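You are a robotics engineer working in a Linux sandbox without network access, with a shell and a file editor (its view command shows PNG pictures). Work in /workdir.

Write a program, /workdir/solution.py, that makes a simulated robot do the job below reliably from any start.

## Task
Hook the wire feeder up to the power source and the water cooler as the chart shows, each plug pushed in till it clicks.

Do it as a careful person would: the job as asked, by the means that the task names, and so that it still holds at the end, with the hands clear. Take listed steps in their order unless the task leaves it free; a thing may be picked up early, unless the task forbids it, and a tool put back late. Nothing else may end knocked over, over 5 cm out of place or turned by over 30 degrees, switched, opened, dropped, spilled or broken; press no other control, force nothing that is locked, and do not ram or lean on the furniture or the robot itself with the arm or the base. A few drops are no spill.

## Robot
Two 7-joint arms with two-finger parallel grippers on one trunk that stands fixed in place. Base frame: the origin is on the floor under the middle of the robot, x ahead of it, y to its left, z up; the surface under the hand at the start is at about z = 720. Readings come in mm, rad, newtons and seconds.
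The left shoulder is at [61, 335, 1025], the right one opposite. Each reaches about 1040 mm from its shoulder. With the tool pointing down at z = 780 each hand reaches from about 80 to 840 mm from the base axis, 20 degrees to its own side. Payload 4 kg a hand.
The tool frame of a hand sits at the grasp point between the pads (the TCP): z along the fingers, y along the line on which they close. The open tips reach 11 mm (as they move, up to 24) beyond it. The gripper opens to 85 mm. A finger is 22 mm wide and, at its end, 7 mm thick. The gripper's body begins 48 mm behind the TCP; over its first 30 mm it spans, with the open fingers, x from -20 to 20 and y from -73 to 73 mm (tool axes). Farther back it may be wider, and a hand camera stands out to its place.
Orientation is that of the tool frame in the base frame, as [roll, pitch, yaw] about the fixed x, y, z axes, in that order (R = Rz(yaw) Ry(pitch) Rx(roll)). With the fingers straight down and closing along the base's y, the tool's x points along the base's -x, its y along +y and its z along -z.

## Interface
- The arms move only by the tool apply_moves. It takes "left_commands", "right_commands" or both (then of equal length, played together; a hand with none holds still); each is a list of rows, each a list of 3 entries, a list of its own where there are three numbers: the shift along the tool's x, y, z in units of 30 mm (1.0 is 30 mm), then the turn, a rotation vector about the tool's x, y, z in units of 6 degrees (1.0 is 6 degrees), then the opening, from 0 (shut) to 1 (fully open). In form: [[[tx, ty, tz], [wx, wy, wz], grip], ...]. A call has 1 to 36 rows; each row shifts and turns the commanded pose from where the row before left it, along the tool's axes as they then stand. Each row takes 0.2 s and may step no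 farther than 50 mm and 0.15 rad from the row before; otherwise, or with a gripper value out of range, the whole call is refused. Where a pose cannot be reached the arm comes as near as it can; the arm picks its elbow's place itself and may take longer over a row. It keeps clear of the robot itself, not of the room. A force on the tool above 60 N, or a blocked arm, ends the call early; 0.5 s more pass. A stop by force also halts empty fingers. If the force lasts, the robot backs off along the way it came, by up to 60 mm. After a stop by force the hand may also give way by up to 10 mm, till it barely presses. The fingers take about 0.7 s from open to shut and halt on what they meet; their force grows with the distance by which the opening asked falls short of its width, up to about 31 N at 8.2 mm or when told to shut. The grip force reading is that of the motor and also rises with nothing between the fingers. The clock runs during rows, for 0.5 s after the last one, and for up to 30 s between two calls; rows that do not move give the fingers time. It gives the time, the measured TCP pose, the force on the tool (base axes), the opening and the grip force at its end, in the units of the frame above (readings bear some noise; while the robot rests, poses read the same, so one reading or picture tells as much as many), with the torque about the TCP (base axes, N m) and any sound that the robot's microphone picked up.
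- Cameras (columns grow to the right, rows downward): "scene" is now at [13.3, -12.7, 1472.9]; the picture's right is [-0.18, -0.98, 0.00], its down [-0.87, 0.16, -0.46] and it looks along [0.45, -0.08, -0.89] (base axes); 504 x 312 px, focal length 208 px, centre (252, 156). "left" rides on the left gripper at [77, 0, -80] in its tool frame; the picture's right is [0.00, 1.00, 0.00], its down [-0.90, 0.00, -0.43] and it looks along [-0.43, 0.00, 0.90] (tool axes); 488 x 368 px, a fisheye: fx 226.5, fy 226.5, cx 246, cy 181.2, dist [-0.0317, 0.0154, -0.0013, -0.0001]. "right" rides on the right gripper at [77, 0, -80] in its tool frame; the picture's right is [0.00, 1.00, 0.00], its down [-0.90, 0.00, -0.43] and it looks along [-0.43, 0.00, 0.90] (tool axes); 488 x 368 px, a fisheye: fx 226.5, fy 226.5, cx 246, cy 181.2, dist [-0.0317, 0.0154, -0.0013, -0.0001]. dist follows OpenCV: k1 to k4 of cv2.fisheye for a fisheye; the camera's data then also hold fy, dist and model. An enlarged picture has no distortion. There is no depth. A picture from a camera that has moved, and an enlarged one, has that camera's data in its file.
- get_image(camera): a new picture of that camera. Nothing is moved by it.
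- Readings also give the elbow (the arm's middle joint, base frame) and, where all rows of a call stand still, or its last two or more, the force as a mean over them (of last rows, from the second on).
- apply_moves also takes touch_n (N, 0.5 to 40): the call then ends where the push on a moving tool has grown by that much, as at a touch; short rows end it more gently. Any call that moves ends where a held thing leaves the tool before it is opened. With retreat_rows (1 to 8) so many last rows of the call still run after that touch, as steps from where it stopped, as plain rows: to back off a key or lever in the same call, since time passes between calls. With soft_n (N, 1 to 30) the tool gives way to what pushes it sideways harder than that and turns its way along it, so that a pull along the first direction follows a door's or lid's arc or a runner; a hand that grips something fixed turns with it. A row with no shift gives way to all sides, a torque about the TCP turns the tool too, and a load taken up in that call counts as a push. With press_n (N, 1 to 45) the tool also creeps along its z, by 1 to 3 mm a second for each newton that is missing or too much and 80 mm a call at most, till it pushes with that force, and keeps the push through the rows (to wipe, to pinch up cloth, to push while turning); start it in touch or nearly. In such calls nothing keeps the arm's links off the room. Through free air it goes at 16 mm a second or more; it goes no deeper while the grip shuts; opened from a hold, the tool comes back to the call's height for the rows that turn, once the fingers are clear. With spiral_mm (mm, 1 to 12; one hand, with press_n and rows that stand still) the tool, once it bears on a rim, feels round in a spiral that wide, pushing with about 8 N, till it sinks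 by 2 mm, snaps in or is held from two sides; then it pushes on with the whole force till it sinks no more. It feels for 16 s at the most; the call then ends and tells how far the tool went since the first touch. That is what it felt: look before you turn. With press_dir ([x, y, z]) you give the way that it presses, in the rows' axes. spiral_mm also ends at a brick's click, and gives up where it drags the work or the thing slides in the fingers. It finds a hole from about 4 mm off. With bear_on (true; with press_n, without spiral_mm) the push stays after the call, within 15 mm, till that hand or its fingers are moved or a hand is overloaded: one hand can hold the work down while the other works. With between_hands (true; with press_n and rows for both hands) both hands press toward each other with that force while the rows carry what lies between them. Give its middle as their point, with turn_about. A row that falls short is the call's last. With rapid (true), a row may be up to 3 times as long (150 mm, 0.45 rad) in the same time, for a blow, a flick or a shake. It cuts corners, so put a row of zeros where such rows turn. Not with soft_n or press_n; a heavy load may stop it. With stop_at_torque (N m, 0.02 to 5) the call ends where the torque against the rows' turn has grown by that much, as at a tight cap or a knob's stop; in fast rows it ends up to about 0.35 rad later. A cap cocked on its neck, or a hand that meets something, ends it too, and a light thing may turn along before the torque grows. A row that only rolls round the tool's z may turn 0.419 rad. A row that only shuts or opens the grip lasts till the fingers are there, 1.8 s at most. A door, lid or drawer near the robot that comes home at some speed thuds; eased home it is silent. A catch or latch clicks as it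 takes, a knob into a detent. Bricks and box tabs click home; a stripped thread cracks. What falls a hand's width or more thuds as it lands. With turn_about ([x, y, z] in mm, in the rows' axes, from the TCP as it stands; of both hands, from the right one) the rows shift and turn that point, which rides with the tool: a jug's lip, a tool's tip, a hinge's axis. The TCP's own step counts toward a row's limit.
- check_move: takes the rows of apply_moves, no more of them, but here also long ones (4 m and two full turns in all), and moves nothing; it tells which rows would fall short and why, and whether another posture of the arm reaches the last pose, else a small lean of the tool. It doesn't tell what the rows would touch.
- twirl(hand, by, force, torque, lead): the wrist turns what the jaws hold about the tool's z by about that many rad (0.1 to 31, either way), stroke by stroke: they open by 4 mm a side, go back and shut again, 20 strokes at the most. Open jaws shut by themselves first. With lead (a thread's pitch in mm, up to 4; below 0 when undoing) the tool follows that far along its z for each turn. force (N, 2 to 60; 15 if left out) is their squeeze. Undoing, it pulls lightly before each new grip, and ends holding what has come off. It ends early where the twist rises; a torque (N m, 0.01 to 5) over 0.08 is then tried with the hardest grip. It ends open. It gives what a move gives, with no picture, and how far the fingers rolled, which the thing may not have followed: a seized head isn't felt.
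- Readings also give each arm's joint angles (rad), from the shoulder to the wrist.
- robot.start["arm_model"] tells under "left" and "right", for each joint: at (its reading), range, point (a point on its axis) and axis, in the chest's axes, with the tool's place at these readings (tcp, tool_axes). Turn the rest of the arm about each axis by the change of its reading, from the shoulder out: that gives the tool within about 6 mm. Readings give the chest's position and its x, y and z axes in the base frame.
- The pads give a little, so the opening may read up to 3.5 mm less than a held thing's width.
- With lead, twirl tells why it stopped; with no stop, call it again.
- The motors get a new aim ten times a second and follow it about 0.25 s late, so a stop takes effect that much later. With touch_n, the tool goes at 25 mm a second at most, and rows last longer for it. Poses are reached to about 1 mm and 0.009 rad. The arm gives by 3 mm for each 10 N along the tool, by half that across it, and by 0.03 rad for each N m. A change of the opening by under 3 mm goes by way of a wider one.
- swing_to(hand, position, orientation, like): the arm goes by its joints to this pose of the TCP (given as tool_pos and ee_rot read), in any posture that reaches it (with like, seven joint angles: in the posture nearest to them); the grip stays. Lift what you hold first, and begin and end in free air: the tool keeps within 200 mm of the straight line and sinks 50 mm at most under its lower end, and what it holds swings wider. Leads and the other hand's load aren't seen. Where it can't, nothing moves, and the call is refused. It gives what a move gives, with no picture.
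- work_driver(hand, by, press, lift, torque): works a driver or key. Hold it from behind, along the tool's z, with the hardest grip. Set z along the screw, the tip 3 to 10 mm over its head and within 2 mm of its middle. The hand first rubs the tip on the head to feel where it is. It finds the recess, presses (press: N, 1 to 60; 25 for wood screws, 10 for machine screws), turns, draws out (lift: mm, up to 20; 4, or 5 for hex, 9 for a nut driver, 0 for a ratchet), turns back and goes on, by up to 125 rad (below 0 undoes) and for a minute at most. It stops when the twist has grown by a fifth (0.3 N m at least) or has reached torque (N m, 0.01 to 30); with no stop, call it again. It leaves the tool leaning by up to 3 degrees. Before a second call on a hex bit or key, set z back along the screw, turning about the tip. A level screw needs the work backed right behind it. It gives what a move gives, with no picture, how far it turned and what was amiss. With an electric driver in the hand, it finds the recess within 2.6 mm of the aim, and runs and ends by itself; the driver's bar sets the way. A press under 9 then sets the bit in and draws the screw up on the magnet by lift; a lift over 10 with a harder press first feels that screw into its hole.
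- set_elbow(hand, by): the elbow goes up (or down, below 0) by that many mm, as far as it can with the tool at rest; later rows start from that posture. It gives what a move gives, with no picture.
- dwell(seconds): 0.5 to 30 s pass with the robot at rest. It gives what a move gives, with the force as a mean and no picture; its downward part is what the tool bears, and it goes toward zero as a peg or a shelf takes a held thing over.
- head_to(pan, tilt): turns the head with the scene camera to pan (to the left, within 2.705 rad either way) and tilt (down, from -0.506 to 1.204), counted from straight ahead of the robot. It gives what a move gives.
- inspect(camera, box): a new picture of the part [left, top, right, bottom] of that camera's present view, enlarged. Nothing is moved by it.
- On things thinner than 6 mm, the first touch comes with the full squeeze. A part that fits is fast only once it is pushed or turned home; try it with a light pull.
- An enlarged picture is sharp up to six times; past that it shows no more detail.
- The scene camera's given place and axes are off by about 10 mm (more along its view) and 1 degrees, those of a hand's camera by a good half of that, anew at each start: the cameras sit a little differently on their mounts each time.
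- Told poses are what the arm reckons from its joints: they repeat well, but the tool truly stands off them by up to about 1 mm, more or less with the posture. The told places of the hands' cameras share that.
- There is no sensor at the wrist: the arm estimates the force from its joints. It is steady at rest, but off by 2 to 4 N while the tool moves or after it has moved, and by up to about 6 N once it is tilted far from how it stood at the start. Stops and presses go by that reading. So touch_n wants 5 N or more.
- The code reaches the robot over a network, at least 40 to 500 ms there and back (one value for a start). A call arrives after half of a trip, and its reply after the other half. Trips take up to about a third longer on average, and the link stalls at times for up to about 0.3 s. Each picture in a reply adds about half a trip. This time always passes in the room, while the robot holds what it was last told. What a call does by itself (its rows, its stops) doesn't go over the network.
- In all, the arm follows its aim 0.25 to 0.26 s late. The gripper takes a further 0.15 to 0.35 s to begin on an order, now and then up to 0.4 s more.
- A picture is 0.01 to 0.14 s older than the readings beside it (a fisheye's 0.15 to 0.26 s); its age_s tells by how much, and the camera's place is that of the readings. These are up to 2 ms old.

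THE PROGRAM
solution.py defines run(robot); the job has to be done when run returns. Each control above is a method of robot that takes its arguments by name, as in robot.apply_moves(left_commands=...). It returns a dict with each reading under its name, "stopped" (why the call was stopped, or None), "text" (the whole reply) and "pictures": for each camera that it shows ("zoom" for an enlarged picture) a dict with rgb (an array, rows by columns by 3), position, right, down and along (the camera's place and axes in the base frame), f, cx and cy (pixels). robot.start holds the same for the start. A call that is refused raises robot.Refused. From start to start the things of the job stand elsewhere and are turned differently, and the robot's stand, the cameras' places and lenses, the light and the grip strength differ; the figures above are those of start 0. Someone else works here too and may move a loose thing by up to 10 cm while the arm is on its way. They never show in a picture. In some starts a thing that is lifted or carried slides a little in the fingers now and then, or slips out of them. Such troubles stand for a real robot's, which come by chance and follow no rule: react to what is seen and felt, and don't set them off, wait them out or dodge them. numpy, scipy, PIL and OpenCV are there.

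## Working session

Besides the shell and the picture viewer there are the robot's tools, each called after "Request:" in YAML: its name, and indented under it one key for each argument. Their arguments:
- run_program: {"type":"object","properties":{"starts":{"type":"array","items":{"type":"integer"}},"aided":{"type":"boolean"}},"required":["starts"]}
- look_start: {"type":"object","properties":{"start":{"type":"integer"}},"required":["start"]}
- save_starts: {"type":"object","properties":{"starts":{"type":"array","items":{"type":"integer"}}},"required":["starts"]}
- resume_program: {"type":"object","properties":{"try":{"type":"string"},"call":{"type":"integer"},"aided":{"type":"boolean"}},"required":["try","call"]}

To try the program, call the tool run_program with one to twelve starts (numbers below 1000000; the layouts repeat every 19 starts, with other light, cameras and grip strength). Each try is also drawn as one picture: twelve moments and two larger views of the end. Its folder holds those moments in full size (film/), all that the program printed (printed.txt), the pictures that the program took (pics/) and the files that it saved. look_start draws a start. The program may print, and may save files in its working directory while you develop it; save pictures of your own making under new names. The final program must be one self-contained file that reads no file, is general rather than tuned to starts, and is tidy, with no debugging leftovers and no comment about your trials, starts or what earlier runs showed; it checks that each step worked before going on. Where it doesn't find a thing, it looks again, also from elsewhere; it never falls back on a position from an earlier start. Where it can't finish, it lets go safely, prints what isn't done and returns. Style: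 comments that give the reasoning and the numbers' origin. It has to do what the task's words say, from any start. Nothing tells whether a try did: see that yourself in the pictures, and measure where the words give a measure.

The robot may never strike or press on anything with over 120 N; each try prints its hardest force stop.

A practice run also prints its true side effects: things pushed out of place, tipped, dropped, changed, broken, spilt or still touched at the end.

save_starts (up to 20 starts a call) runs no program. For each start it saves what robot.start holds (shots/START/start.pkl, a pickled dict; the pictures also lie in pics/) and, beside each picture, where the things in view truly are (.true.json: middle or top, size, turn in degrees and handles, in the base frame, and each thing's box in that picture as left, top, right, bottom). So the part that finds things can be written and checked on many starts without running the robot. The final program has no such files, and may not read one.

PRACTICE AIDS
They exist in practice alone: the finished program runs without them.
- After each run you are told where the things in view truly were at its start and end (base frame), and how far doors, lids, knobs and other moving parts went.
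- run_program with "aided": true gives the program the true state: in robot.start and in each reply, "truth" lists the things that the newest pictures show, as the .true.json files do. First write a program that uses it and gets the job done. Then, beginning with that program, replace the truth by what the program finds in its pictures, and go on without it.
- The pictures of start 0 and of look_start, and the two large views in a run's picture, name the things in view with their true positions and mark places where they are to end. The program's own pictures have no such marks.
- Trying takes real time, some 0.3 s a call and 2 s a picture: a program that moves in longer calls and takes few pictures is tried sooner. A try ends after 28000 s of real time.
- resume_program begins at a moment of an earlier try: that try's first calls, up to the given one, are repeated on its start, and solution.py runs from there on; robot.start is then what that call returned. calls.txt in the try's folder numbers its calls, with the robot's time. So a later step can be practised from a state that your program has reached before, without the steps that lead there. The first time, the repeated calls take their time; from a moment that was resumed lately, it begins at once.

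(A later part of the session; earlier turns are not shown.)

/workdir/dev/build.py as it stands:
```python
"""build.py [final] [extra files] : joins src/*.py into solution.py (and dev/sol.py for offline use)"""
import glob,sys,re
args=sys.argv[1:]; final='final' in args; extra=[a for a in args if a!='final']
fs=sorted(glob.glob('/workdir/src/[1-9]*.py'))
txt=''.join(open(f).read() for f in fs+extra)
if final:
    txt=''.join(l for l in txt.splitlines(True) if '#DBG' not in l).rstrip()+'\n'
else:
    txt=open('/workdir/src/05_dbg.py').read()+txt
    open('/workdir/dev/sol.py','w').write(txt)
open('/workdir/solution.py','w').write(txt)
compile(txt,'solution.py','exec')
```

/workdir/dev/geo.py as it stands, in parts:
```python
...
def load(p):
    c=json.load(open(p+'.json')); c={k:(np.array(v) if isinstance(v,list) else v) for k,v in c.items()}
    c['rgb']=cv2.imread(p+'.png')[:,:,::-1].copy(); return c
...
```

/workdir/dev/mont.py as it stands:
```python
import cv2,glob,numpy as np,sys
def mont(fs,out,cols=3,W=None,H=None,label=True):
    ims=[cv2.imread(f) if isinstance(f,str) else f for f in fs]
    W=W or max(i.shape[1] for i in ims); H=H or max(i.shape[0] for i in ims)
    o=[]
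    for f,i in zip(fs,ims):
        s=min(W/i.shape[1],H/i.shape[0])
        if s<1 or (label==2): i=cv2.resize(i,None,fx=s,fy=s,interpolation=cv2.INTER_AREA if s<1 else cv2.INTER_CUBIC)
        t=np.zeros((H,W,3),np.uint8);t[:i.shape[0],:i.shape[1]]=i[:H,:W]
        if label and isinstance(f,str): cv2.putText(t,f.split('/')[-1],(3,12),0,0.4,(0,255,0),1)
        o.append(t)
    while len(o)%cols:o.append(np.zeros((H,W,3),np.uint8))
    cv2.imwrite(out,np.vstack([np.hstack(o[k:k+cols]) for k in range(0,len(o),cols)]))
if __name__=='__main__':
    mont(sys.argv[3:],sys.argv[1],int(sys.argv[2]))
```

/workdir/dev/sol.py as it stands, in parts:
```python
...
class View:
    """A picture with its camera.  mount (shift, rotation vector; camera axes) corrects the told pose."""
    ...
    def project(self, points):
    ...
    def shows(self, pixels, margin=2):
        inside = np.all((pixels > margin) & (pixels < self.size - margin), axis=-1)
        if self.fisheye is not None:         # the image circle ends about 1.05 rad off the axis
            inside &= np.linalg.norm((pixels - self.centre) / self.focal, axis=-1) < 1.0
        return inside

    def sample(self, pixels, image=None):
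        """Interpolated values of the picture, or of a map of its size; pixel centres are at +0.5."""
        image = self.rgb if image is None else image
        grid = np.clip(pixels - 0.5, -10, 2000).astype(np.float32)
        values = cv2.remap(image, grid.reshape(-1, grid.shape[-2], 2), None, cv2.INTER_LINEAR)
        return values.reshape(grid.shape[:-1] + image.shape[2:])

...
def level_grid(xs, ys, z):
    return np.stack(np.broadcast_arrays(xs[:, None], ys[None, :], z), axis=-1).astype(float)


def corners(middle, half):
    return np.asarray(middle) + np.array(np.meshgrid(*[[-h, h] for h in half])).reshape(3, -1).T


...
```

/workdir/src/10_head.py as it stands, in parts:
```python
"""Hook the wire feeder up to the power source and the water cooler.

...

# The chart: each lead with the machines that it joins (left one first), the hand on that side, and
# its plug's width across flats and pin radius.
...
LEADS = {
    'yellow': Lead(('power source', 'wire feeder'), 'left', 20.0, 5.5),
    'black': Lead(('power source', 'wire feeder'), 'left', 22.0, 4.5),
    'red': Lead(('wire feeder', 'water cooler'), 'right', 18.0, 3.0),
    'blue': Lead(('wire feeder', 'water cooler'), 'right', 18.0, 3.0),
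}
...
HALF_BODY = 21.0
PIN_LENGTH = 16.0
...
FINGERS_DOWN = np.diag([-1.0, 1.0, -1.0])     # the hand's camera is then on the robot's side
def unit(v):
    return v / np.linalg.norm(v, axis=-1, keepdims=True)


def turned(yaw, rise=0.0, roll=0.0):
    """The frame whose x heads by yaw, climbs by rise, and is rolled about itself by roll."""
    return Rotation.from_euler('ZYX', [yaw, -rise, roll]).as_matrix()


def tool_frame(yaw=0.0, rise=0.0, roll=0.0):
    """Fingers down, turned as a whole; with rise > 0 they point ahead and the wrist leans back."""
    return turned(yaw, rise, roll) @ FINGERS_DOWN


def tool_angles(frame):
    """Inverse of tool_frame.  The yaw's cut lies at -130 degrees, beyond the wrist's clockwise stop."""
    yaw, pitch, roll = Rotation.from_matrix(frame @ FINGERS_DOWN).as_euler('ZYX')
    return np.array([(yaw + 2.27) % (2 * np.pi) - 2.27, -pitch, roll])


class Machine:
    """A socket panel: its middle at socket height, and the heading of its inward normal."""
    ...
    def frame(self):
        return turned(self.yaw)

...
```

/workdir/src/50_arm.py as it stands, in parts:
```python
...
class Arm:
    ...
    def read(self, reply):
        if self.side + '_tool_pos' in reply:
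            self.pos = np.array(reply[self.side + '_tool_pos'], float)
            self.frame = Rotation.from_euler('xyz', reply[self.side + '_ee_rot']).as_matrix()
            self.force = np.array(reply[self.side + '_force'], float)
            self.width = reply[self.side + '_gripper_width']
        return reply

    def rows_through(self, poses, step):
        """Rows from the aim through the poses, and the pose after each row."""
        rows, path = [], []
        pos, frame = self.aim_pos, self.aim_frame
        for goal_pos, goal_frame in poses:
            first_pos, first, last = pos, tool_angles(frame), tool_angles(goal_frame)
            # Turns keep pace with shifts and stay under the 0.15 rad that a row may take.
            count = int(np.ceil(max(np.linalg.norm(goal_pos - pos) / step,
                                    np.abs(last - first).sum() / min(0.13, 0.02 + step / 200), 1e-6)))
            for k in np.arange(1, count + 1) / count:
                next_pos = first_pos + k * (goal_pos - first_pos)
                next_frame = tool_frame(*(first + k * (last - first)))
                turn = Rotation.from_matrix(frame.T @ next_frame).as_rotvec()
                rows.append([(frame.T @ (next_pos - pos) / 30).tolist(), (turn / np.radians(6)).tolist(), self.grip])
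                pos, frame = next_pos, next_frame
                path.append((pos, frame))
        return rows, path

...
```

```bash
cd /workdir; for s in 7 8; do grep -v '^      ' runs/007_start$s/log.txt | grep -v -E '^(close|overview|chart)' | cut -c1-420; done; grep -c mv runs/007_start7/log.txt; grep 'mv' runs/007_start7/log.txt | sed -n '1,14p' | cut -c1-140
```

```text
rough [array([722., 312., 770.]), array([714.,  12., 770.]), array([ 718., -278.,  770.])]
survey left [ 1.69 -0.9  -7.27 -0.    0.   -0.01] 37 [(array([715.87, 304.47, 769.47]), -0.16128222710162776), (array([715.41,   4.68, 769.47]), -0.03683161551287005)]
-0.8 {'stopped': None, 'text': 'every row is in reach', 'every row is in reach': '', 'truth': [{'name': 'black power lead', 'centre': [440.0, 181.0, 725.0], 'corners': [[417.0, 47.0, 724.0], [527.0, 23.0, 731.0], [545.0, 327.0, 731.0], [433.0, 316.0, 724.0]], 'top_z': 731.0}, {'name': 'black power lead plug', 'centre': [579.0, 325.0, 731.0], 'size': [22.0, 22.0, 71.0], 'yaw': -93.0, 'tilt': 90, 'foot_top_z': [720.0, 
-1.2 {'stopped': None, 'text': 'left hand would fall short: row 13 (row 13: joint 7 at its end (1 is at the shoulder); short by 12.0 mm and 0.105 rad; another posture of the arm reaches the last pose)', 'left hand would fall short': 'row 13 (row 13: joint 7 at its end (1 is at the shoulder); short by 12.0 mm and 0.105 rad; another posture of the arm reaches the last pose)', 'truth': [{'name': 'black power lead', 'cen
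-1.6 {'stopped': None, 'text': 'left hand would fall short: row 13, 14, 15, 16 (row 13: joint 7 at its end (1 is at the shoulder); short by 12.0 mm and 0.122 rad; another posture of the arm reaches the last pose)', 'left hand would fall short': 'row 13, 14, 15, 16 (row 13: joint 7 at its end (1 is at the shoulder); short by 12.0 mm and 0.122 rad; another posture of the arm reaches the last pose)', 'truth': [{'name': 
2.5 {'stopped': None, 'text': 'every row is in reach', 'every row is in reach': '', 'truth': [{'name': 'black power lead', 'centre': [440.0, 181.0, 725.0], 'corners': [[417.0, 47.0, 724.0], [527.0, 23.0, 731.0], [545.0, 327.0, 731.0], [433.0, 316.0, 724.0]], 'top_z': 731.0}, {'name': 'black power lead plug', 'centre': [579.0, 325.0, 731.0], 'size': [22.0, 22.0, 71.0], 'yaw': -93.0, 'tilt': 90, 'foot_top_z': [720.0, 7
survey right [ 1.22 -4.    9.73 -0.   -0.   -0.  ] 34 [(array([715.41,   2.84, 771.14]), -0.04797381915000865), (array([ 715.39, -296.76,  771.14]), -0.027026848706189224)]
every row is in reach
every row is in reach
-0.8 {'stopped': None, 'text': 'every row is in reach', 'every row is in reach': '', 'truth': [{'name': 'black power lead', 'centre': [440.0, 181.0, 725.0], 'corners': [[417.0, 47.0, 724.0], [527.0, 23.0, 731.0], [545.0, 327.0, 731.0], [433.0, 316.0, 724.0]], 'top_z': 731.0}, {'name': 'black power lead plug', 'centre': [579.0, 325.0, 731.0], 'size': [22.0, 22.0, 71.0], 'yaw': -93.0, 'tilt': 90, 'foot_top_z': [720.0, 
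-1.2 {'stopped': None, 'text': 'every row is in reach', 'every row is in reach': '', 'truth': [{'name': 'black power lead', 'centre': [440.0, 181.0, 725.0], 'corners': [[417.0, 47.0, 724.0], [527.0, 23.0, 731.0], [545.0, 327.0, 731.0], [433.0, 316.0, 724.0]], 'top_z': 731.0}, {'name': 'black power lead plug', 'centre': [579.0, 325.0, 731.0], 'size': [22.0, 22.0, 71.0], 'yaw': -93.0, 'tilt': 90, 'foot_top_z': [720.0, 
-1.6 {'stopped': None, 'text': 'every row is in reach', 'every row is in reach': '', 'truth': [{'name': 'black power lead', 'centre': [440.0, 181.0, 725.0], 'corners': [[417.0, 47.0, 724.0], [527.0, 23.0, 731.0], [545.0, 327.0, 731.0], [433.0, 316.0, 724.0]], 'top_z': 731.0}, {'name': 'black power lead plug', 'centre': [579.0, 325.0, 731.0], 'size': [22.0, 22.0, 71.0], 'yaw': -93.0, 'tilt': 90, 'foot_top_z': [720.0, 
2.5 {'stopped': None, 'text': 'right hand would fall short: row 13, 14, 15, 16, 17, 18, 19, 20, 21, 22, 23, 24 (row 13: joint 7 at its end (1 is at the shoulder); short by 4.0 mm and 0.122 rad; another posture of the arm reaches the last pose)', 'right hand would fall short': 'row 13, 14, 15, 16, 17, 18, 19, 20, 21, 22, 23, 24 (row 13: joint 7 at its end (1 is at the shoulder); short by 4.0 mm and 0.122 rad; another 
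rough [array([726., 354., 770.]), array([726.,  48., 770.]), array([ 736., -256.,  770.])]
survey left [ 1.82 -2.61 13.55 -0.    0.    0.01] 33 [(array([714.03, 354.56, 770.5 ]), -0.2078740141129882), (array([713.46,  55.02, 770.5 ]), -0.04447831000512702)]
-0.8 {'stopped': None, 'text': 'every row is in reach', 'every row is in reach': '', 'truth': [{'name': 'black power lead', 'centre': [481.0, 207.0, 725.0], 'corners': [[429.0, 327.0, 724.0], [499.0, 75.0, 724.0], [612.0, 77.0, 731.0], [541.0, 374.0, 731.0]], 'top_z': 731.0}, {'name': 'black power lead plug', 'centre': [573.0, 381.0, 731.0], 'size': [22.0, 22.0, 71.0], 'yaw': -76.0, 'tilt': 90, 'foot_top_z': [720.0, 
-1.2 {'stopped': None, 'text': 'left hand would fall short: row 4, 5 (row 4: joint 7 at its end (1 is at the shoulder); short by 5.0 mm and 0.052 rad; another posture of the arm reaches the last pose)', 'left hand would fall short': 'row 4, 5 (row 4: joint 7 at its end (1 is at the shoulder); short by 5.0 mm and 0.052 rad; another posture of the arm reaches the last pose)', 'truth': [{'name': 'black power lead', 'cen
-1.6 {'stopped': None, 'text': 'left hand would fall short: row 4, 5, 6, 7, 8 (row 4: joint 6, 7 at its end (1 is at the shoulder); short by 4.0 mm and 0.07 rad; another posture of the arm reaches the last pose)', 'left hand would fall short': 'row 4, 5, 6, 7, 8 (row 4: joint 6, 7 at its end (1 is at the shoulder); short by 4.0 mm and 0.07 rad; another posture of the arm reaches the last pose)', 'truth': [{'name': 'b
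2.5 {'stopped': None, 'text': 'every row is in reach', 'every row is in reach': '', 'truth': [{'name': 'black power lead', 'centre': [481.0, 207.0, 725.0], 'corners': [[429.0, 327.0, 724.0], [499.0, 75.0, 724.0], [612.0, 77.0, 731.0], [541.0, 374.0, 731.0]], 'top_z': 731.0}, {'name': 'black power lead plug', 'centre': [573.0, 381.0, 731.0], 'size': [22.0, 22.0, 71.0], 'yaw': -76.0, 'tilt': 90, 'foot_top_z': [720.0, 7
survey right [ 0.26  4.16 -4.09  0.   -0.   -0.01] 36 [(array([715.25,  57.64, 771.42]), 0.09308772387044621), (array([ 715.37, -242.61,  771.42]), 0.05780904917638785)]
-0.8 {'stopped': None, 'text': 'every row is in reach', 'every row is in reach': '', 'truth': [{'name': 'black power lead', 'centre': [481.0, 207.0, 725.0], 'corners': [[429.0, 327.0, 724.0], [499.0, 75.0, 724.0], [612.0, 77.0, 731.0], [541.0, 374.0, 731.0]], 'top_z': 731.0}, {'name': 'black power lead plug', 'centre': [573.0, 381.0, 731.0], 'size': [22.0, 22.0, 71.0], 'yaw': -76.0, 'tilt': 90, 'foot_top_z': [720.0, 
-1.2 {'stopped': None, 'text': 'every row is in reach', 'every row is in reach': '', 'truth': [{'name': 'black power lead', 'centre': [481.0, 207.0, 725.0], 'corners': [[429.0, 327.0, 724.0], [499.0, 75.0, 724.0], [612.0, 77.0, 731.0], [541.0, 374.0, 731.0]], 'top_z': 731.0}, {'name': 'black power lead plug', 'centre': [573.0, 381.0, 731.0], 'size': [22.0, 22.0, 71.0], 'yaw': -76.0, 'tilt': 90, 'foot_top_z': [720.0, 
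-1.6 {'stopped': None, 'text': 'every row is in reach', 'every row is in reach': '', 'truth': [{'name': 'black power lead', 'centre': [481.0, 207.0, 725.0], 'corners': [[429.0, 327.0, 724.0], [499.0, 75.0, 724.0], [612.0, 77.0, 731.0], [541.0, 374.0, 731.0]], 'top_z': 731.0}, {'name': 'black power lead plug', 'centre': [573.0, 381.0, 731.0], 'size': [22.0, 22.0, 71.0], 'yaw': -76.0, 'tilt': 90, 'foot_top_z': [720.0, 
2.5 {'stopped': None, 'text': 'right hand would fall short: row 11, 12, 13, 14, 15, 16, 17, 18, 19, 20, 21 (row 11: joint 7 at its end (1 is at the shoulder); short by 4.0 mm and 0.087 rad; another posture of the arm reaches the last pose)', 'right hand would fall short': 'row 11, 12, 13, 14, 15, 16, 17, 18, 19, 20, 21 (row 11: joint 7 at its end (1 is at the shoulder); short by 4.0 mm and 0.087 rad; another posture 
38
      mv 3s l [380.3 451.1 989.9] [-0.1  0.1 -0.3] F [-0.6 -1.5  0.2] w 85.2   
      mv 6s r [ 379.9 -449.6  990. ] [-0.   0.2  0.2] F [ 0.3 -0.2  0.5] w 85.2   
      mv 12s l [621.8 312.8 879.4] [-0. -0.  0.] F [-0.2 -0.9 -0.9] w 85.2   
      mv 14s l [613.2  83.3 879.4] [-0.1 -0.1  0. ] F [-0.5 -0.5  0.5] w 85.2   
      mv 16s l [657.   74.1 814.3] [-0.1 -0.2  0. ] F [-0.7 -1.   1.1] w 85.2   
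      mv 18s l [650.3  29.7 838.8] [34.5 -0.1  0. ] F [-1.2 -1.1  0. ] w 85.2   
      mv 21s l [643.2 112.  839.7] [-25.6   0.1  -0. ] F [-0.7 -2.   0.8] w 85.2   
      mv 24s l [626.  304.4 813.6] [ 0.2 17.2  0. ] F [-1.1 -0.5 -0.6] w 85.2   
      mv 27s l [648.9 260.4 839.8] [34.3 -0.1  0.2] F [-0.8 -0.3 -0.4] w 85.2   
      mv 31s l [652.5 336.1 858.7] [-25.7 -11.4   0.1] F [-1.3 -1.3  1.2] w 85.2   
      mv 33s l [655.4 306.3 813.8] [ 0.  -0.2  0.1] F [-1.  -0.7  0.6] w 85.2   
      mv 34s l [655.5 303.8 814.2] [-0.1  0.4  0. ] F [-1.1 -0.4 -0.4] w 85.2   
      mv 36s l [605.2 274.3 939.6] [-0.1  0.4 -0.1] F [-1.  -0.5  1.1] w 85.2   
      mv 38s l [604.9  94.  939.3] [-0.1  0.2  0.1] F [-1.3  0.3  0.2] w 85.2   
```

```bash
cd /workdir; cat > src/40_plugs.py <<'E'
# ---------------------------------------------------------------------------------------------
# Finding the plugs
# ---------------------------------------------------------------------------------------------
class Plug:
    """A plug's pose: the middle of its body, and a frame whose x points along the pin."""

    def __init__(self, colour, middle, frame, score=0.0):
        self.colour, self.middle, self.frame, self.score = colour, np.array(middle, float), frame, score
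        self.radius = LEADS[colour].width / 2

    @property
    def axis(self):
        return self.frame[:, 0]

    @property
    def yaw(self):
        return np.arctan2(self.axis[1], self.axis[0])

    @property
    def rise(self):
        return np.arcsin(self.axis[2])

    @property
    def tip(self):
        return self.middle + self.axis * (HALF_BODY + PIN_LENGTH)

    def place(self, local):
        return self.middle + np.asarray(local) @ self.frame.T

    def changed(self, x):
        """Shifted by x[:3] along its own axes, and turned by x[3:] about its own y and z."""
        turn = Rotation.from_rotvec([0, x[3], x[4]]).as_matrix()
        return Plug(self.colour, self.place(x[:3]), self.frame @ turn, self.score)


def ramp(value, low, high):
    return np.clip((value - low) / (high - low), 0, 1)


def colour_maps(view):
    """For each lead, how much each pixel looks like it (0 to 1).

    Colours are taken relative to the bench, which fills most of every picture and so gives both
    the colour cast and the exposure.  Shade changes brightness but hardly the ratios used here.
    """
    if not hasattr(view, 'maps'):
        rgb = cv2.GaussianBlur(view.rgb, (0, 0), 0.7) + 3.0
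        r, g, b = rgb[::3, ::3].reshape(-1, 3).T
        tan = (g / r > 0.70) & (g / r < 0.97) & (b / r > 0.42) & (b / r < 0.80) & (r > 0.4 * np.percentile(r, 95))
        pixels = np.c_[r, g, b][tan] if tan.sum() > 200 else np.percentile(r, 90) * np.array([[1, 0.83, 0.6]])
        bench = np.median(pixels / pixels[:, :1], axis=0) * np.percentile(pixels[:, 0], 65)
        r, g, b = np.moveaxis(rgb / bench.astype(np.float32), -1, 0)
        # Relative to the bench the plugs are about: yellow (1.3, 1.25, 0.4), red (1.1, 0.4, 0.45),
        # blue (0.37, 0.67, 1.5), black (0.26, 0.26, 0.28); a brass pin is (1.0, 0.7, 0.3).
        view.maps = {'yellow': ramp(b / g, 0.75, 0.5) * ramp(g / r, 0.76, 0.85) * ramp(g, 0.3, 0.42),
                     'red': ramp(g / r, 0.72, 0.54) * ramp(b / g, 0.55, 0.75) * ramp(r, 0.25, 0.4),
                     'blue': ramp(b / r, 1.7, 2.4) * ramp(b, 0.4, 0.6),
                     'black': ramp(np.maximum(r, b / 1.4), 0.55, 0.38) * ramp(r / g, 1.5, 1.3)}
    return view.maps


def hand_points(opening):
    """Points on the hand's outer surface, in its tool frame.

    The gripper's outline is from the robot's description and from the hand camera's pictures: the
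    fingers thicken from 7 mm at the tip to the knuckles, which span 73 mm a side at any opening.
    """
    half, tip = opening / 2, fingertip_reach(opening)
    outline = [(11, half, tip), (11, half + 7, tip), (11, half + 14, tip - 10), (12, half + 18, tip - 30),
               (14, half + 32, tip - 48), (20, min(half + 48, 73), tip - 68), (20, 73, -62), (20, 73, -78)]
    points = [(sx * x, sy * y, z) for x, y, z in outline for sx in (-1, 1) for sy in (-1, 1)]
    round_ = np.linspace(0, 2 * np.pi, 12, endpoint=False)
    points += [(48 * np.cos(a), 48 * np.sin(a), z) for a in round_ for z in (-78, -150, -230, -320)]   # wrist
    return np.vstack([points, corners([77, 0, -85], [28, 50, 28])])                                  # camera


def fingertip_reach(opening):
    """How far the tips reach beyond the TCP: they swing on an arc, from 11 mm (open) to 24 mm."""
    return 11.0 + np.sqrt(57.0 ** 2 - (opening / 2 - 6.5) ** 2) - 44.2


def hidden_by_hand(view):
    """The part of a hand camera's picture that its own gripper covers, a little oversize."""
    if not hasattr(view, 'covered'):
        mask = np.zeros(view.rgb.shape[:2], np.uint8)
        half, tip = view.opening / 2, fingertip_reach(view.opening)
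        parts = [corners([0, 0, -70], [40, 75, 6])]
        for side in (-1, 1):
            pad = corners([0, side * (half + 5), tip - 18], [13, 7, 20])
            joint = corners([0, side * (half + 17), tip - 45], [16, 18, 10])
            knuckle = corners([0, side * 42, -70], [21, 33, 5])
            parts += [np.vstack([pad, joint]), np.vstack([joint, knuckle])]
        for part in parts:
            # Straight edges bend in a fisheye, so points between the corners are drawn too.
            part = ((part[:, None] + part[None]) / 2).reshape(-1, 3)
            pixels = np.clip(view.project(view.tool_pos + part @ view.tool_frame.T), -5000, 5000)
            cv2.fillConvexPoly(mask, cv2.convexHull(pixels.astype(np.int32)), 1)
        view.covered = mask.astype(np.float32)
    return view.covered


def colour_at(views, colour, points):
    """The least likeness to the colour among the views that see each point, and how many see it."""
    least, count = np.ones(points.shape[:-1], np.float32), np.zeros(points.shape[:-1], int)
    for view in views:
        pixels = view.project(points)
        seen = view.shows(pixels) & (view.sample(pixels, hidden_by_hand(view)) < 0.5)
        least = np.where(seen, np.minimum(least, view.sample(pixels, colour_maps(view)[colour])), least)
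        count += seen
    return least * (count > 0), count


def find_plugs(views, colour, xs, ys, bench_z):
    """Rough poses of this colour's plugs over the grid xs, ys, the most plug-like first.

    The views are laid onto level planes at several heights; only at a thing's own height do they
    agree.  A plug is a filled box there, clear on both sides, with its cable leaving at one end.
    """
    step, radius = xs[1] - xs[0], LEADS[colour].width / 2
    dx, dy = np.mgrid[-24:25, -24:25] * step
    yaws = np.arange(36) * np.pi / 18
    kernels = []
    for yaw in yaws:
        along, across = dx * np.cos(yaw) + dy * np.sin(yaw), abs(dy * np.cos(yaw) - dx * np.sin(yaw))
        body = abs(along) < HALF_BODY - 2
        parts = [(0.5, body & (across < radius / 2)), (0.5, body & (across >= radius / 2) & (across < radius - 1)),
                 (-0.5, body & (across > radius + 3) & (across < radius + 8)),
                 (-0.3, (along > HALF_BODY + 5) & (along < HALF_BODY + 22) & (across < 4)),
                 (-0.2, (along < -HALF_BODY - 5) & (along > -HALF_BODY - 14) & (across > 7) & (across < 14)),
                 (0.25, (along < -HALF_BODY - 3) & (along > -HALF_BODY - 20) & (across < 2.5))]
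        kernels.append(sum(weight * part / part.sum() for weight, part in parts).astype(np.float32))
    heights = bench_z + radius + np.array([0.0, 10, 20, 30, 40])
    scores = []
    for z in heights:
        layer = colour_at(views, colour, level_grid(xs, ys, z))[0].astype(np.float32)
        lying = 0.03 * (z == heights[0])         # where the views can't tell, a plug lies on the bench
        scores.append([cv2.filter2D(layer, -1, k, borderType=cv2.BORDER_CONSTANT) + lying for k in kernels])
    scores = np.array(scores)
    plugs = []
    while len(plugs) < 5:
        h, a, i, j = np.unravel_index(np.argmax(scores), scores.shape)
        if scores[h, a, i, j] < 0.62:
            break
        plugs.append(Plug(colour, [xs[i], ys[j], heights[h]], turned(yaws[a]), float(scores[h, a, i, j])))
        offset = (level_grid(xs, ys, heights[h]) - plugs[-1].middle) @ plugs[-1].frame
        scores[..., (abs(offset[..., 0]) < 36) & (abs(offset[..., 1]) < 15)] = 0
    return plugs


def outline(view, plug, rims, spacing):
    """Points (plug frame) along the outline of the convex body with these rims, and outward normals."""
    pixels = view.project(plug.place(rims))
    order = cv2.convexHull(pixels.astype(np.float32), returnPoints=False).ravel()
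    points, normals = [], []
    for a, b in zip(order, np.roll(order, -1)):
        count = max(1, int(np.linalg.norm(rims[b] - rims[a]) / spacing))
        normal = unit((pixels[b] - pixels[a])[::-1] * [1, -1] + 1e-9)
        normal *= np.sign(normal @ (pixels[a] - pixels.mean(0)))
        points += [rims[a] + (rims[b] - rims[a]) * t for t in (np.arange(count) + 0.5) / count]
        normals += [normal] * count
    return np.array(points), np.array(normals)


def prism(radius, first, last, sides):
    angles = (np.arange(sides) + 0.5) * 2 * np.pi / sides
    return np.array([(x, radius * np.cos(a), radius * np.sin(a)) for x in (first, last) for a in angles])


def find_edges(view, plug, points, normals, reach, of_body):
    """Where the picture's edge lies near each point along its normal, within reach mm.

    Gives the edge's pixel and a weight.  The body's outline has to have the lead's colour inside and
    something else outside; any other edge is just the steepest change of colour.
    """
    scale = view.focal[0] / np.linalg.norm(plug.middle - view.pos)         # pixels to a mm
    half = int(np.ceil(reach * scale)) + 3
    steps = np.arange(-half, half + 1.0)
    start = view.project(plug.place(points))
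    lines = start[:, None] + steps[:, None] * normals[:, None]
    tangent = normals[:, None, ::-1] * [1, -1]
    rgb = sum(view.sample(lines + k * tangent) for k in (-1, 0, 1)) / 3
    change = np.zeros(lines.shape[:2])
    change[:, 1:-1] = np.linalg.norm(rgb[:, 2:] - rgb[:, :-2], axis=-1)
    merit = change / (change + 12.0)
    if of_body:
        likeness = view.sample(lines, colour_maps(view)[plug.colour])
        merit *= np.clip(np.roll(likeness, 2, 1) - np.roll(likeness, -2, 1), 0, 1)
    merit *= np.exp(-0.5 * (steps / half) ** 2) * (abs(steps) <= half - 3)
    best = np.clip(merit.argmax(1), 3, 2 * half - 3)
    rows = np.arange(len(points))
    near = best[:, None] + np.arange(-2, 3)
    pull = change[rows[:, None], near] ** 2 + 1e-6
    edge = start + ((pull * steps[near]).sum(1) / pull.sum(1))[:, None] * normals
    return edge, ramp(merit[rows, best], 0.15, 0.5) * view.shows(edge)


def fit_plug(views, plug, slack, held=False):
    """Fit the plug's pose to its edges in the views; its score is then the part of them that fit.

    slack is the uncertainty of the given pose, as in Plug.changed.  A loose plug may lie rolled
    any way and is taken as round.  A held one has its flats on the pads, so that its corners can
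    be used, and the pin and the rear face too: they tell its pitch, which one view shows poorly.
    """
    first, total = plug, np.zeros(5)
    body = prism(plug.radius / np.cos(np.pi / 8), -HALF_BODY, HALF_BODY, 8) if held else \
        prism(plug.radius * 1.05, -HALF_BODY, HALF_BODY, 16)
    pin = prism(LEADS[plug.colour].pin_radius, HALF_BODY, HALF_BODY + PIN_LENGTH, 16)
    for reach in (7.0, 5.0, 3.0, 2.0, 1.2, 1.2):
        found = []
        for view in views:
            points, normals = outline(view, plug, body, 2.0)
            clear = np.ones(len(points), bool)
            if not held:
                clear = view.sample(view.project(plug.place(points))[None], hidden_by_hand(view))[0] < 0.5
            elif plug.colour == 'black':         # it can't be told from the fingers beside it
                clear = (abs(points[:, 0]) > HALF_BODY - 0.1) | (points[:, 0] < -14)
            groups = [(points[clear], normals[clear], True)]
            if held and reach <= 3:
                points, normals = outline(view, plug, pin, 1.5)
                past_body = cv2.convexHull(view.project(plug.place(body)).astype(np.float32))
                clear = np.array([cv2.pointPolygonTest(past_body, tuple(p), True) < -3
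                                  for p in view.project(plug.place(points))])
                groups.append((points[clear], normals[clear], False))
                points, normals = outline(view, plug, body[:8], 1.5)
                groups.append((points[points[:, 2] > 5], normals[points[:, 2] > 5], False))
            for points, normals, of_body in groups:
                if len(points):
                    found.append((view, points, normals, *find_edges(view, plug, points, normals, reach, of_body)))
        if not found:
            return Plug(first.colour, first.middle, first.frame)

        def distances(x):
            """From each model point to its edge, in mm at the plug."""
            trial = first.changed(x)
            return np.concatenate([np.sum((view.project(trial.place(points)) - edge) * normals, 1) *
                                   np.linalg.norm(trial.middle - view.pos) / view.focal[0]
                                   for view, points, normals, edge, _ in found])

        weights = np.concatenate([f[4] for f in found])
        noise = reach / (4 if held else 2)
        for _ in range(4):                       # Gauss-Newton, with stray edges weighted down
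            errors = distances(total)
            slope = np.array([(distances(total + d) - errors) / 1e-4 for d in np.eye(5) * 1e-4]).T
            trust = weights / (1 + (errors / noise) ** 2) ** 2 / noise ** 2
            prior = 1 / np.asarray(slack, float) ** 2
            total -= np.linalg.solve(slope.T @ (slope * trust[:, None]) + np.diag(prior),
                                     slope.T @ (trust * errors) + prior * total)
        plug = first.changed(total)
    plug.score = float(np.mean((weights > 0.3) & (abs(distances(total)) < (0.6 if held else 1.3))))
    return plug


E
python3 - <<'E'
import re
p='/workdir/src/10_head.py';s=open(p).read()
s=s.replace('''def tool_angles(frame):
    """Inverse of tool_frame.  The yaw's cut lies at -130 degrees, beyond the wrist's clockwise stop."""
    yaw, pitch, roll = Rotation.from_matrix(frame @ FINGERS_DOWN).as_euler('ZYX')
    return np.array([(yaw + 2.27) % (2 * np.pi) - 2.27, -pitch, roll])
''','''def wrapped(angle, about=0.0):
    return (angle - about + np.pi) % (2 * np.pi) - np.pi + about
''')
open(p,'w').write(s)
p='/workdir/src/50_arm.py';s=open(p).read()
s=s.replace('''    def rows_through(''','''    def angles(self, frame):
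        """Inverse of tool_frame.  The wrist turns about 60 degrees inward and 200 outward, and the
        yaw is counted so that no turn passes through its stop."""
        yaw, pitch, roll = Rotation.from_matrix(frame @ FINGERS_DOWN).as_euler('ZYX')
        return np.array([wrapped(yaw, 0.9 * self.outward), -pitch, roll])

    def rows_through(''').replace('tool_angles(','self.angles(')
open(p,'w').write(s)
p='/workdir/src/05_dbg.py';s=open(p).read()
s=s.replace('tool_angles(','arm.angles(');open(p,'w').write(s)
E
python3 dev/build.py
cat > dev/ut.py <<'E'
import sys,pickle,time
sys.path.insert(0,'/workdir/dev')
from sol import *
from mont import mont
def load_views(run):
    out={}
    with open(f'/workdir/runs/{run}/views.pkl','rb') as f:
        while True:
            try:d=pickle.load(f)
            except EOFError:break
            pic=d['pic'];pic['rgb']=cv2.imdecode(np.frombuffer(pic['png'],np.uint8),1)[:,:,::-1]
            v=View(pic,d.get('mount'));v.d=d;v.num=d['num']
            if 'side' in d:
                v.tool_pos,v.tool_frame,v.opening=d['pos'],d['frame'],d['width'];v.side=d['side']
                v.machines={k:Machine(k,*m) for k,m in d['machines'].items()}
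            out[d['num']]=v
    return out
def true_plugs(v,colour):
    o=[]
    for t in v.d['truth']:
        if t['name'].startswith(colour):
            fr=turned(np.radians(t['yaw']+90),np.radians(t['tilt']-90))
            o.append(Plug(colour,np.array(t['centre'])-1.5*fr[:,0],fr))
    return o
def draw(v,plugs,scale=1,im=None,col=(0,255,0)):
    if im is None: im=cv2.resize(np.clip(v.rgb,0,255).astype(np.uint8)[:,:,::-1],None,fx=scale,fy=scale,interpolation=cv2.INTER_CUBIC).copy()
    for p in plugs:
        for P in (prism(p.radius/np.cos(np.pi/8),-HALF_BODY,HALF_BODY,8),prism(LEADS[p.colour].pin_radius,HALF_BODY,HALF_BODY+PIN_LENGTH,16)):
            uv=v.project(p.place(P))*scale-0.5
            cv2.polylines(im,[cv2.convexHull((uv*8).astype(np.int32))],True,col,1,cv2.LINE_AA,3)
    if hasattr(v,'num'):cv2.putText(im,str(v.num),(3,14),0,0.5,(255,255,0),1)
    return im
def err(p,T):
    t=min(T,key=lambda t:np.linalg.norm(t.middle-p.middle))
    return np.r_[(p.middle-t.middle)@t.frame,np.degrees(wrapped(p.yaw-t.yaw)),np.degrees(p.rise-t.rise)]
E
cat > /tmp/t.py <<'E'
from ut import *
ims=[]
for run in sys.argv[1:]:
    V=load_views(run);L=open(f'runs/{run}/log.txt').read().split('\n');ov=[];last=0
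    for l in L:
        if l.startswith('      view'):last=int(l.split()[1])
        if l.startswith('survey'):ov=[];found={}
        if l.startswith('overview'):ov.append(V[last])
        if l.startswith('close'):
            c=l.split()[1];v=V[last];f=v.machines['wire feeder'].middle;o=1 if v.side=='left' else -1
            T=true_plugs(ov[0],c)
            if c not in found:
                t=time.time();ys=np.sort(f[1]+o*np.arange(-100,520,2.5))
                found[c]=find_plugs(ov,c,np.arange(f[0]-330,f[0],2.5),ys,f[2]-50)
                print(run,c,'t%.1f'%(time.time()-t),[(round(p.score,2),err(p,T).round(0).tolist()) for p in found[c]])
            pt=np.array(eval(','.join(l[l.index('['):].replace('[ ','[').split())))
            p=min(found[c],key=lambda p:np.linalg.norm(p.middle-pt))
            t=time.time();p1=fit_plug(ov,p,[10,10,10,.3,.3]);p2=fit_plug(ov+[v],p1,[10,10,10,.3,.3])
            print('   ',err(p1,T),round(p1.score,2),err(p2,T),round(p2.score,2),'t%.1f'%(time.time()-t))
            if len(ims)<8:ims.append(draw(v,[p2]))
mont(ims,'v/a.png',4,400,400)
E
PYTHONPATH=dev python3 /tmp/t.py 007_start7 007_start8
```

```text
Traceback (most recent call last):
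  File "/tmp/t.py", line 1, in <module>
    from ut import *
  File "/workdir/dev/ut.py", line 3, in <module>
    from sol import *
  File "/workdir/dev/sol.py", line 43, in <module>
    import cv2
ModuleNotFoundError: No module named 'cv2'
```

View /workdir/v/a.png

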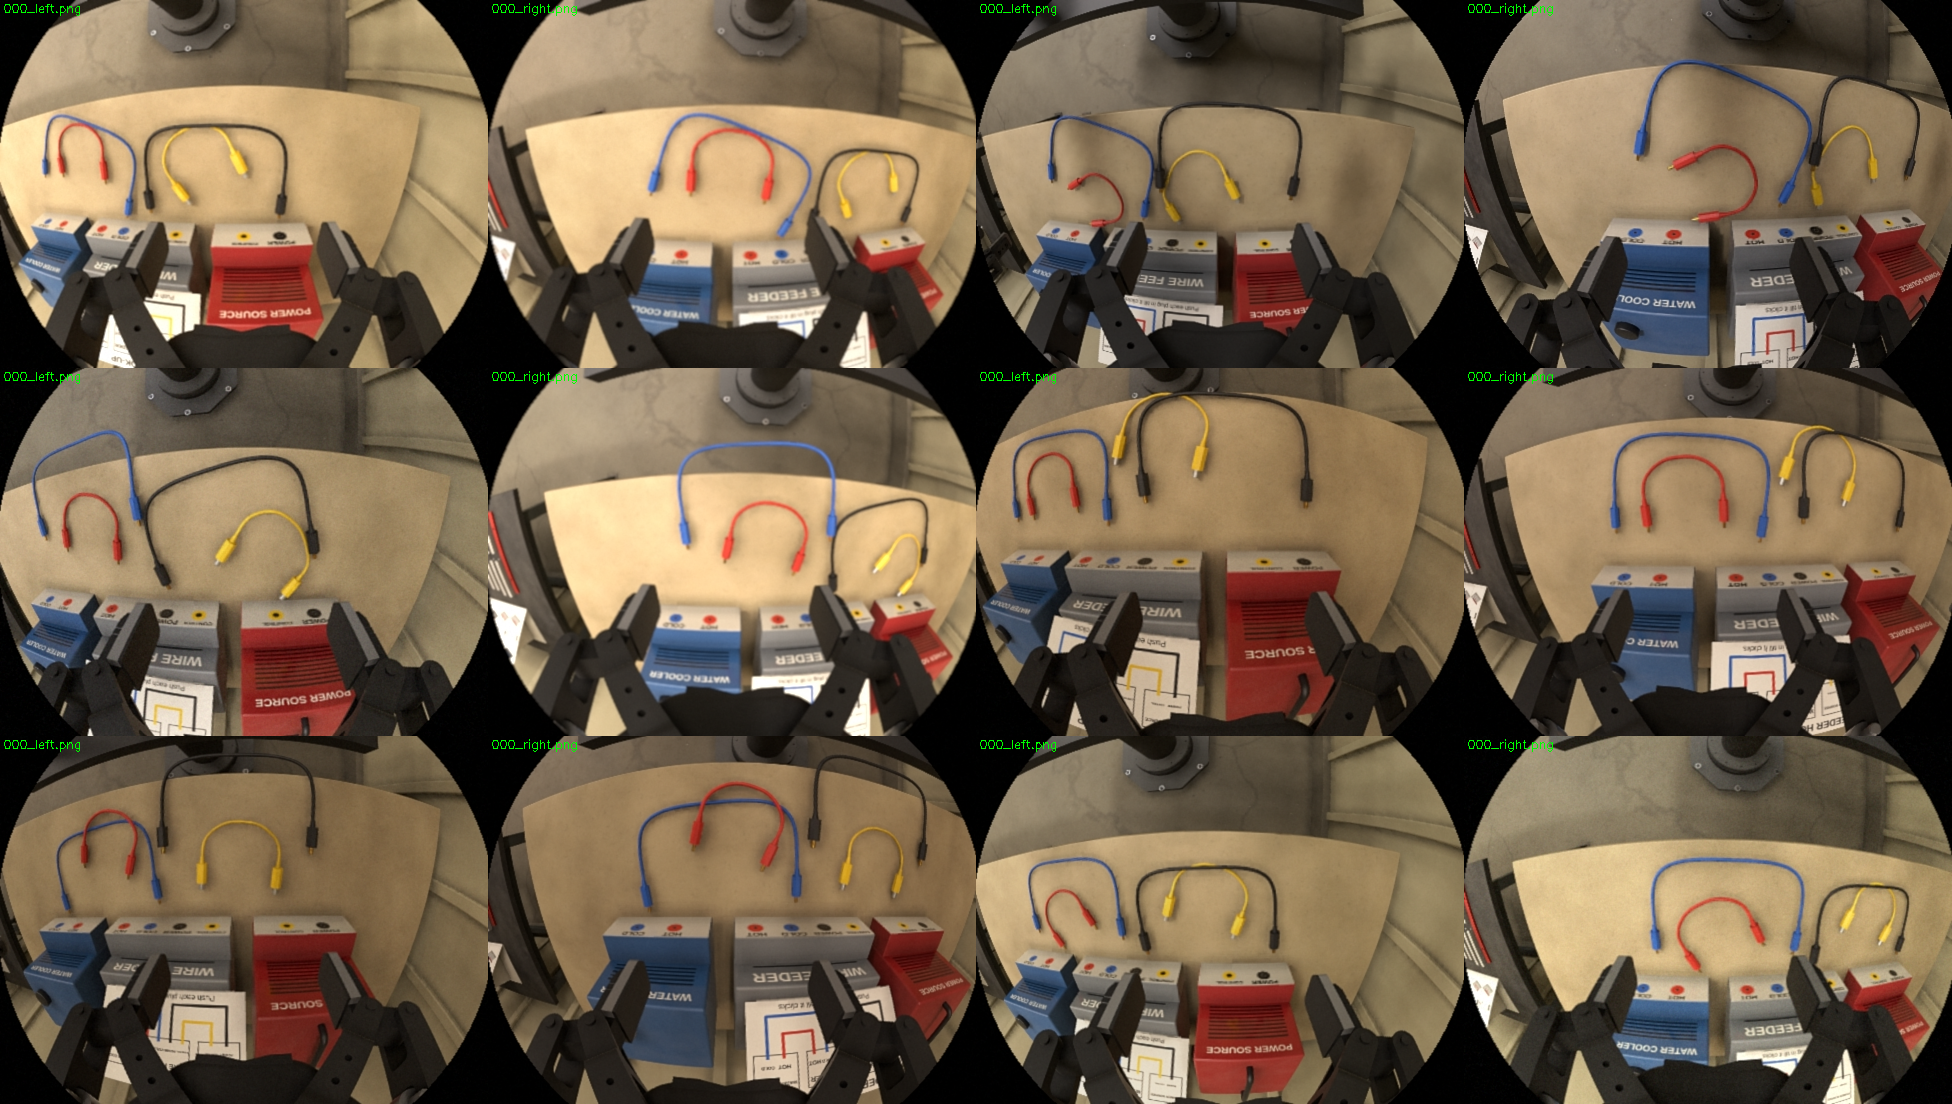

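```bash
cd /workdir; cp /tmp/t.py dev/t_find.py; python3 dev/t_find.py 007_start7 007_start8
```

```text
007_start7 black t0.5 [(1.18, [3.0, 2.0, -1.0, 3.0, 0.0]), (1.12, [-159.0, -71.0, 39.0, 103.0, 0.0]), (1.09, [1.0, 6.0, 9.0, -7.0, 0.0]), (1.08, [-178.0, -35.0, -1.0, 83.0, 0.0]), (0.83, [-167.0, -102.0, -1.0, -97.0, 0.0])]
    [ 2.27  0.16 -1.53 -0.48 -0.37] 0.78 [ 2.34  0.17 -1.51 -0.63  0.12] 0.69 t0.1
    [ -0.28   7.05  11.86 -14.64  -3.73] 0.39 [ -1.5    6.85  11.33 -17.75  -7.01] 0.4 t0.1
007_start7 yellow t0.4 [(1.24, [3.0, -2.0, -1.0, -4.0, 0.0]), (1.23, [2.0, -2.0, -1.0, -5.0, 0.0])]
    [ 0.88 -1.43  0.3  -0.95 -1.74] 0.93 [ 0.66 -0.63  1.47 -0.63 -0.17] 0.9 t0.1
    [ 1.05 -3.05 -2.74 -0.15 -1.23] 0.84 [ 0.71 -0.52  2.21  0.54  0.7 ] 0.76 t0.1
007_start7 blue t0.4 [(1.27, [0.0, -3.0, 1.0, -2.0, 0.0]), (1.22, [-1.0, -3.0, 1.0, -4.0, 0.0]), (0.64, [-36.0, -4.0, 1.0, -162.0, 0.0]), (0.63, [-97.0, -3.0, 1.0, 18.0, 0.0]), (0.62, [-173.0, -117.0, 1.0, -102.0, 0.0])]
    [ 2.36 -2.    0.63 -0.17 -0.29] 0.87 [ 2.77 -2.03  0.7   0.13  1.29] 0.88 t0.1
    [ 1.83 -2.03  1.7  -0.58 -1.03] 0.92 [ 2.15 -0.46 -0.2  -0.46 -0.52] 0.94 t0.1
007_start7 red t0.4 [(1.23, [-1.0, 1.0, 1.0, 5.0, 0.0]), (1.19, [0.0, -0.0, 1.0, -0.0, 0.0]), (0.82, [-8.0, -19.0, 31.0, -0.0, 0.0]), (0.74, [-38.0, -1.0, 1.0, 170.0, 0.0]), (0.67, [-39.0, -3.0, 1.0, -175.0, 0.0])]
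    [ 2.41  0.14 -0.63 -0.01  5.42] 0.91 [ 2.27  0.2   0.05 -0.11  5.59] 0.92 t0.1
    [ 3.06 -0.69  1.76  0.94 -1.46] 0.73 [ 7.67  4.89 -7.42 -0.37  2.65] 0.71 t0.1
007_start8 black t0.5 [(1.25, [0.0, 0.0, 1.0, -4.0, 0.0]), (1.22, [-0.0, 2.0, 1.0, 6.0, 0.0]), (0.77, [-177.0, 5.0, 1.0, 86.0, 0.0]), (0.63, [-163.0, -11.0, 21.0, 76.0, 0.0])]
    [ 0.84  0.39 -1.28  0.16 -0.7 ] 0.86 [ 0.96  0.39 -1.22 -0.28  0.26] 0.8 t0.1
    [-0.24 -1.7  -2.52  0.01  1.45] 0.75 [-0.63  0.32  0.66 -0.53  7.16] 0.68 t0.1
007_start8 yellow t0.4 [(1.21, [0.0, 1.0, 1.0, 3.0, 0.0]), (1.21, [-2.0, -1.0, 1.0, 3.0, 0.0])]
    [ 0.83 -0.54  0.15  1.39 -1.49] 0.83 [ 1.23 -0.18 -0.2  -0.41  1.06] 0.86 t0.1
    [ 0.59 -1.11 -0.13 -1.23 -3.79] 0.86 [ 0.27 -0.56  1.89 -0.36 -3.41] 0.87 t0.1
007_start8 blue t0.4 [(1.21, [1.0, 3.0, 0.0, 7.0, 0.0]), (1.16, [1.0, 2.0, 0.0, -5.0, 0.0]), (0.62, [-37.0, 3.0, 0.0, 177.0, 0.0])]
    [ 0.95  1.97  2.51 -0.64  0.22] 0.91 [ 0.81  1.9   2.4  -0.38  0.4 ] 0.92 t0.0
    [1.9  1.65 2.36 1.07 0.62] 0.89 [1.56 1.69 2.35 0.52 2.66] 0.91 t0.0
007_start8 red t0.4 [(1.27, [2.0, 2.0, 1.0, 2.0, 0.0]), (1.24, [-2.0, 4.0, 1.0, 2.0, 0.0]), (0.7, [-35.0, 5.0, 1.0, 172.0, 0.0])]
    [ 0.38  1.95  3.18  0.3  -0.85] 0.94 [ 0.3   2.27  3.47  0.06 -0.86] 0.95 t0.1
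    [ 0.77  1.63  1.21  0.37 -1.3 ] 0.95 [ 1.16  1.73  1.11  0.05 -0.69] 0.94 t0.1
```

View /workdir/v/a.png

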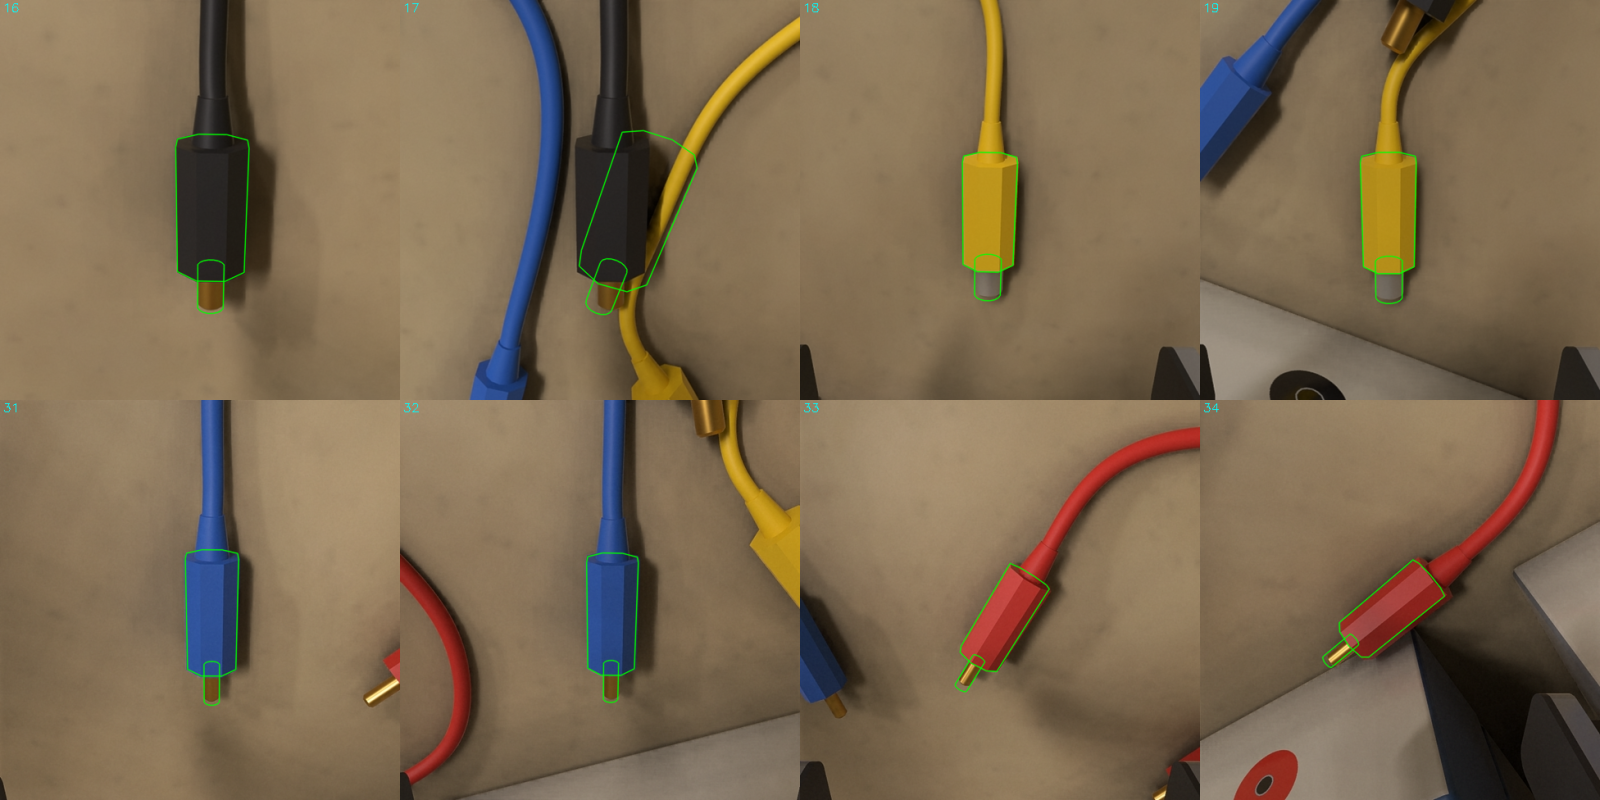

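```bash
cd /workdir; cat > dev/t_maps.py <<'E'
from ut import *
V=load_views(sys.argv[1]);ims=[]
for n in sys.argv[2:]:
    v=V[int(n)];m=colour_maps(v);ims.append(draw(v,[]))
    im=sum(m[c][...,None]*np.array(k) for c,k in dict(yellow=(0,255,255),red=(0,0,255),blue=(255,80,0),black=(150,150,150)).items())
    im[...,1]+=60*hidden_by_hand(v);ims.append(np.clip(im,0,255).astype(np.uint8))
mont(ims,'v/b.png',4,400,400 if max(i.shape[0] for i in ims)>400 else 302)
E
grep -B1 overview runs/007_start7/log.txt | grep view\ ; python3 dev/t_maps.py 007_start7 14 15 29 30
```

```text
      view 14
      view 15
      view 29
      view 30
```

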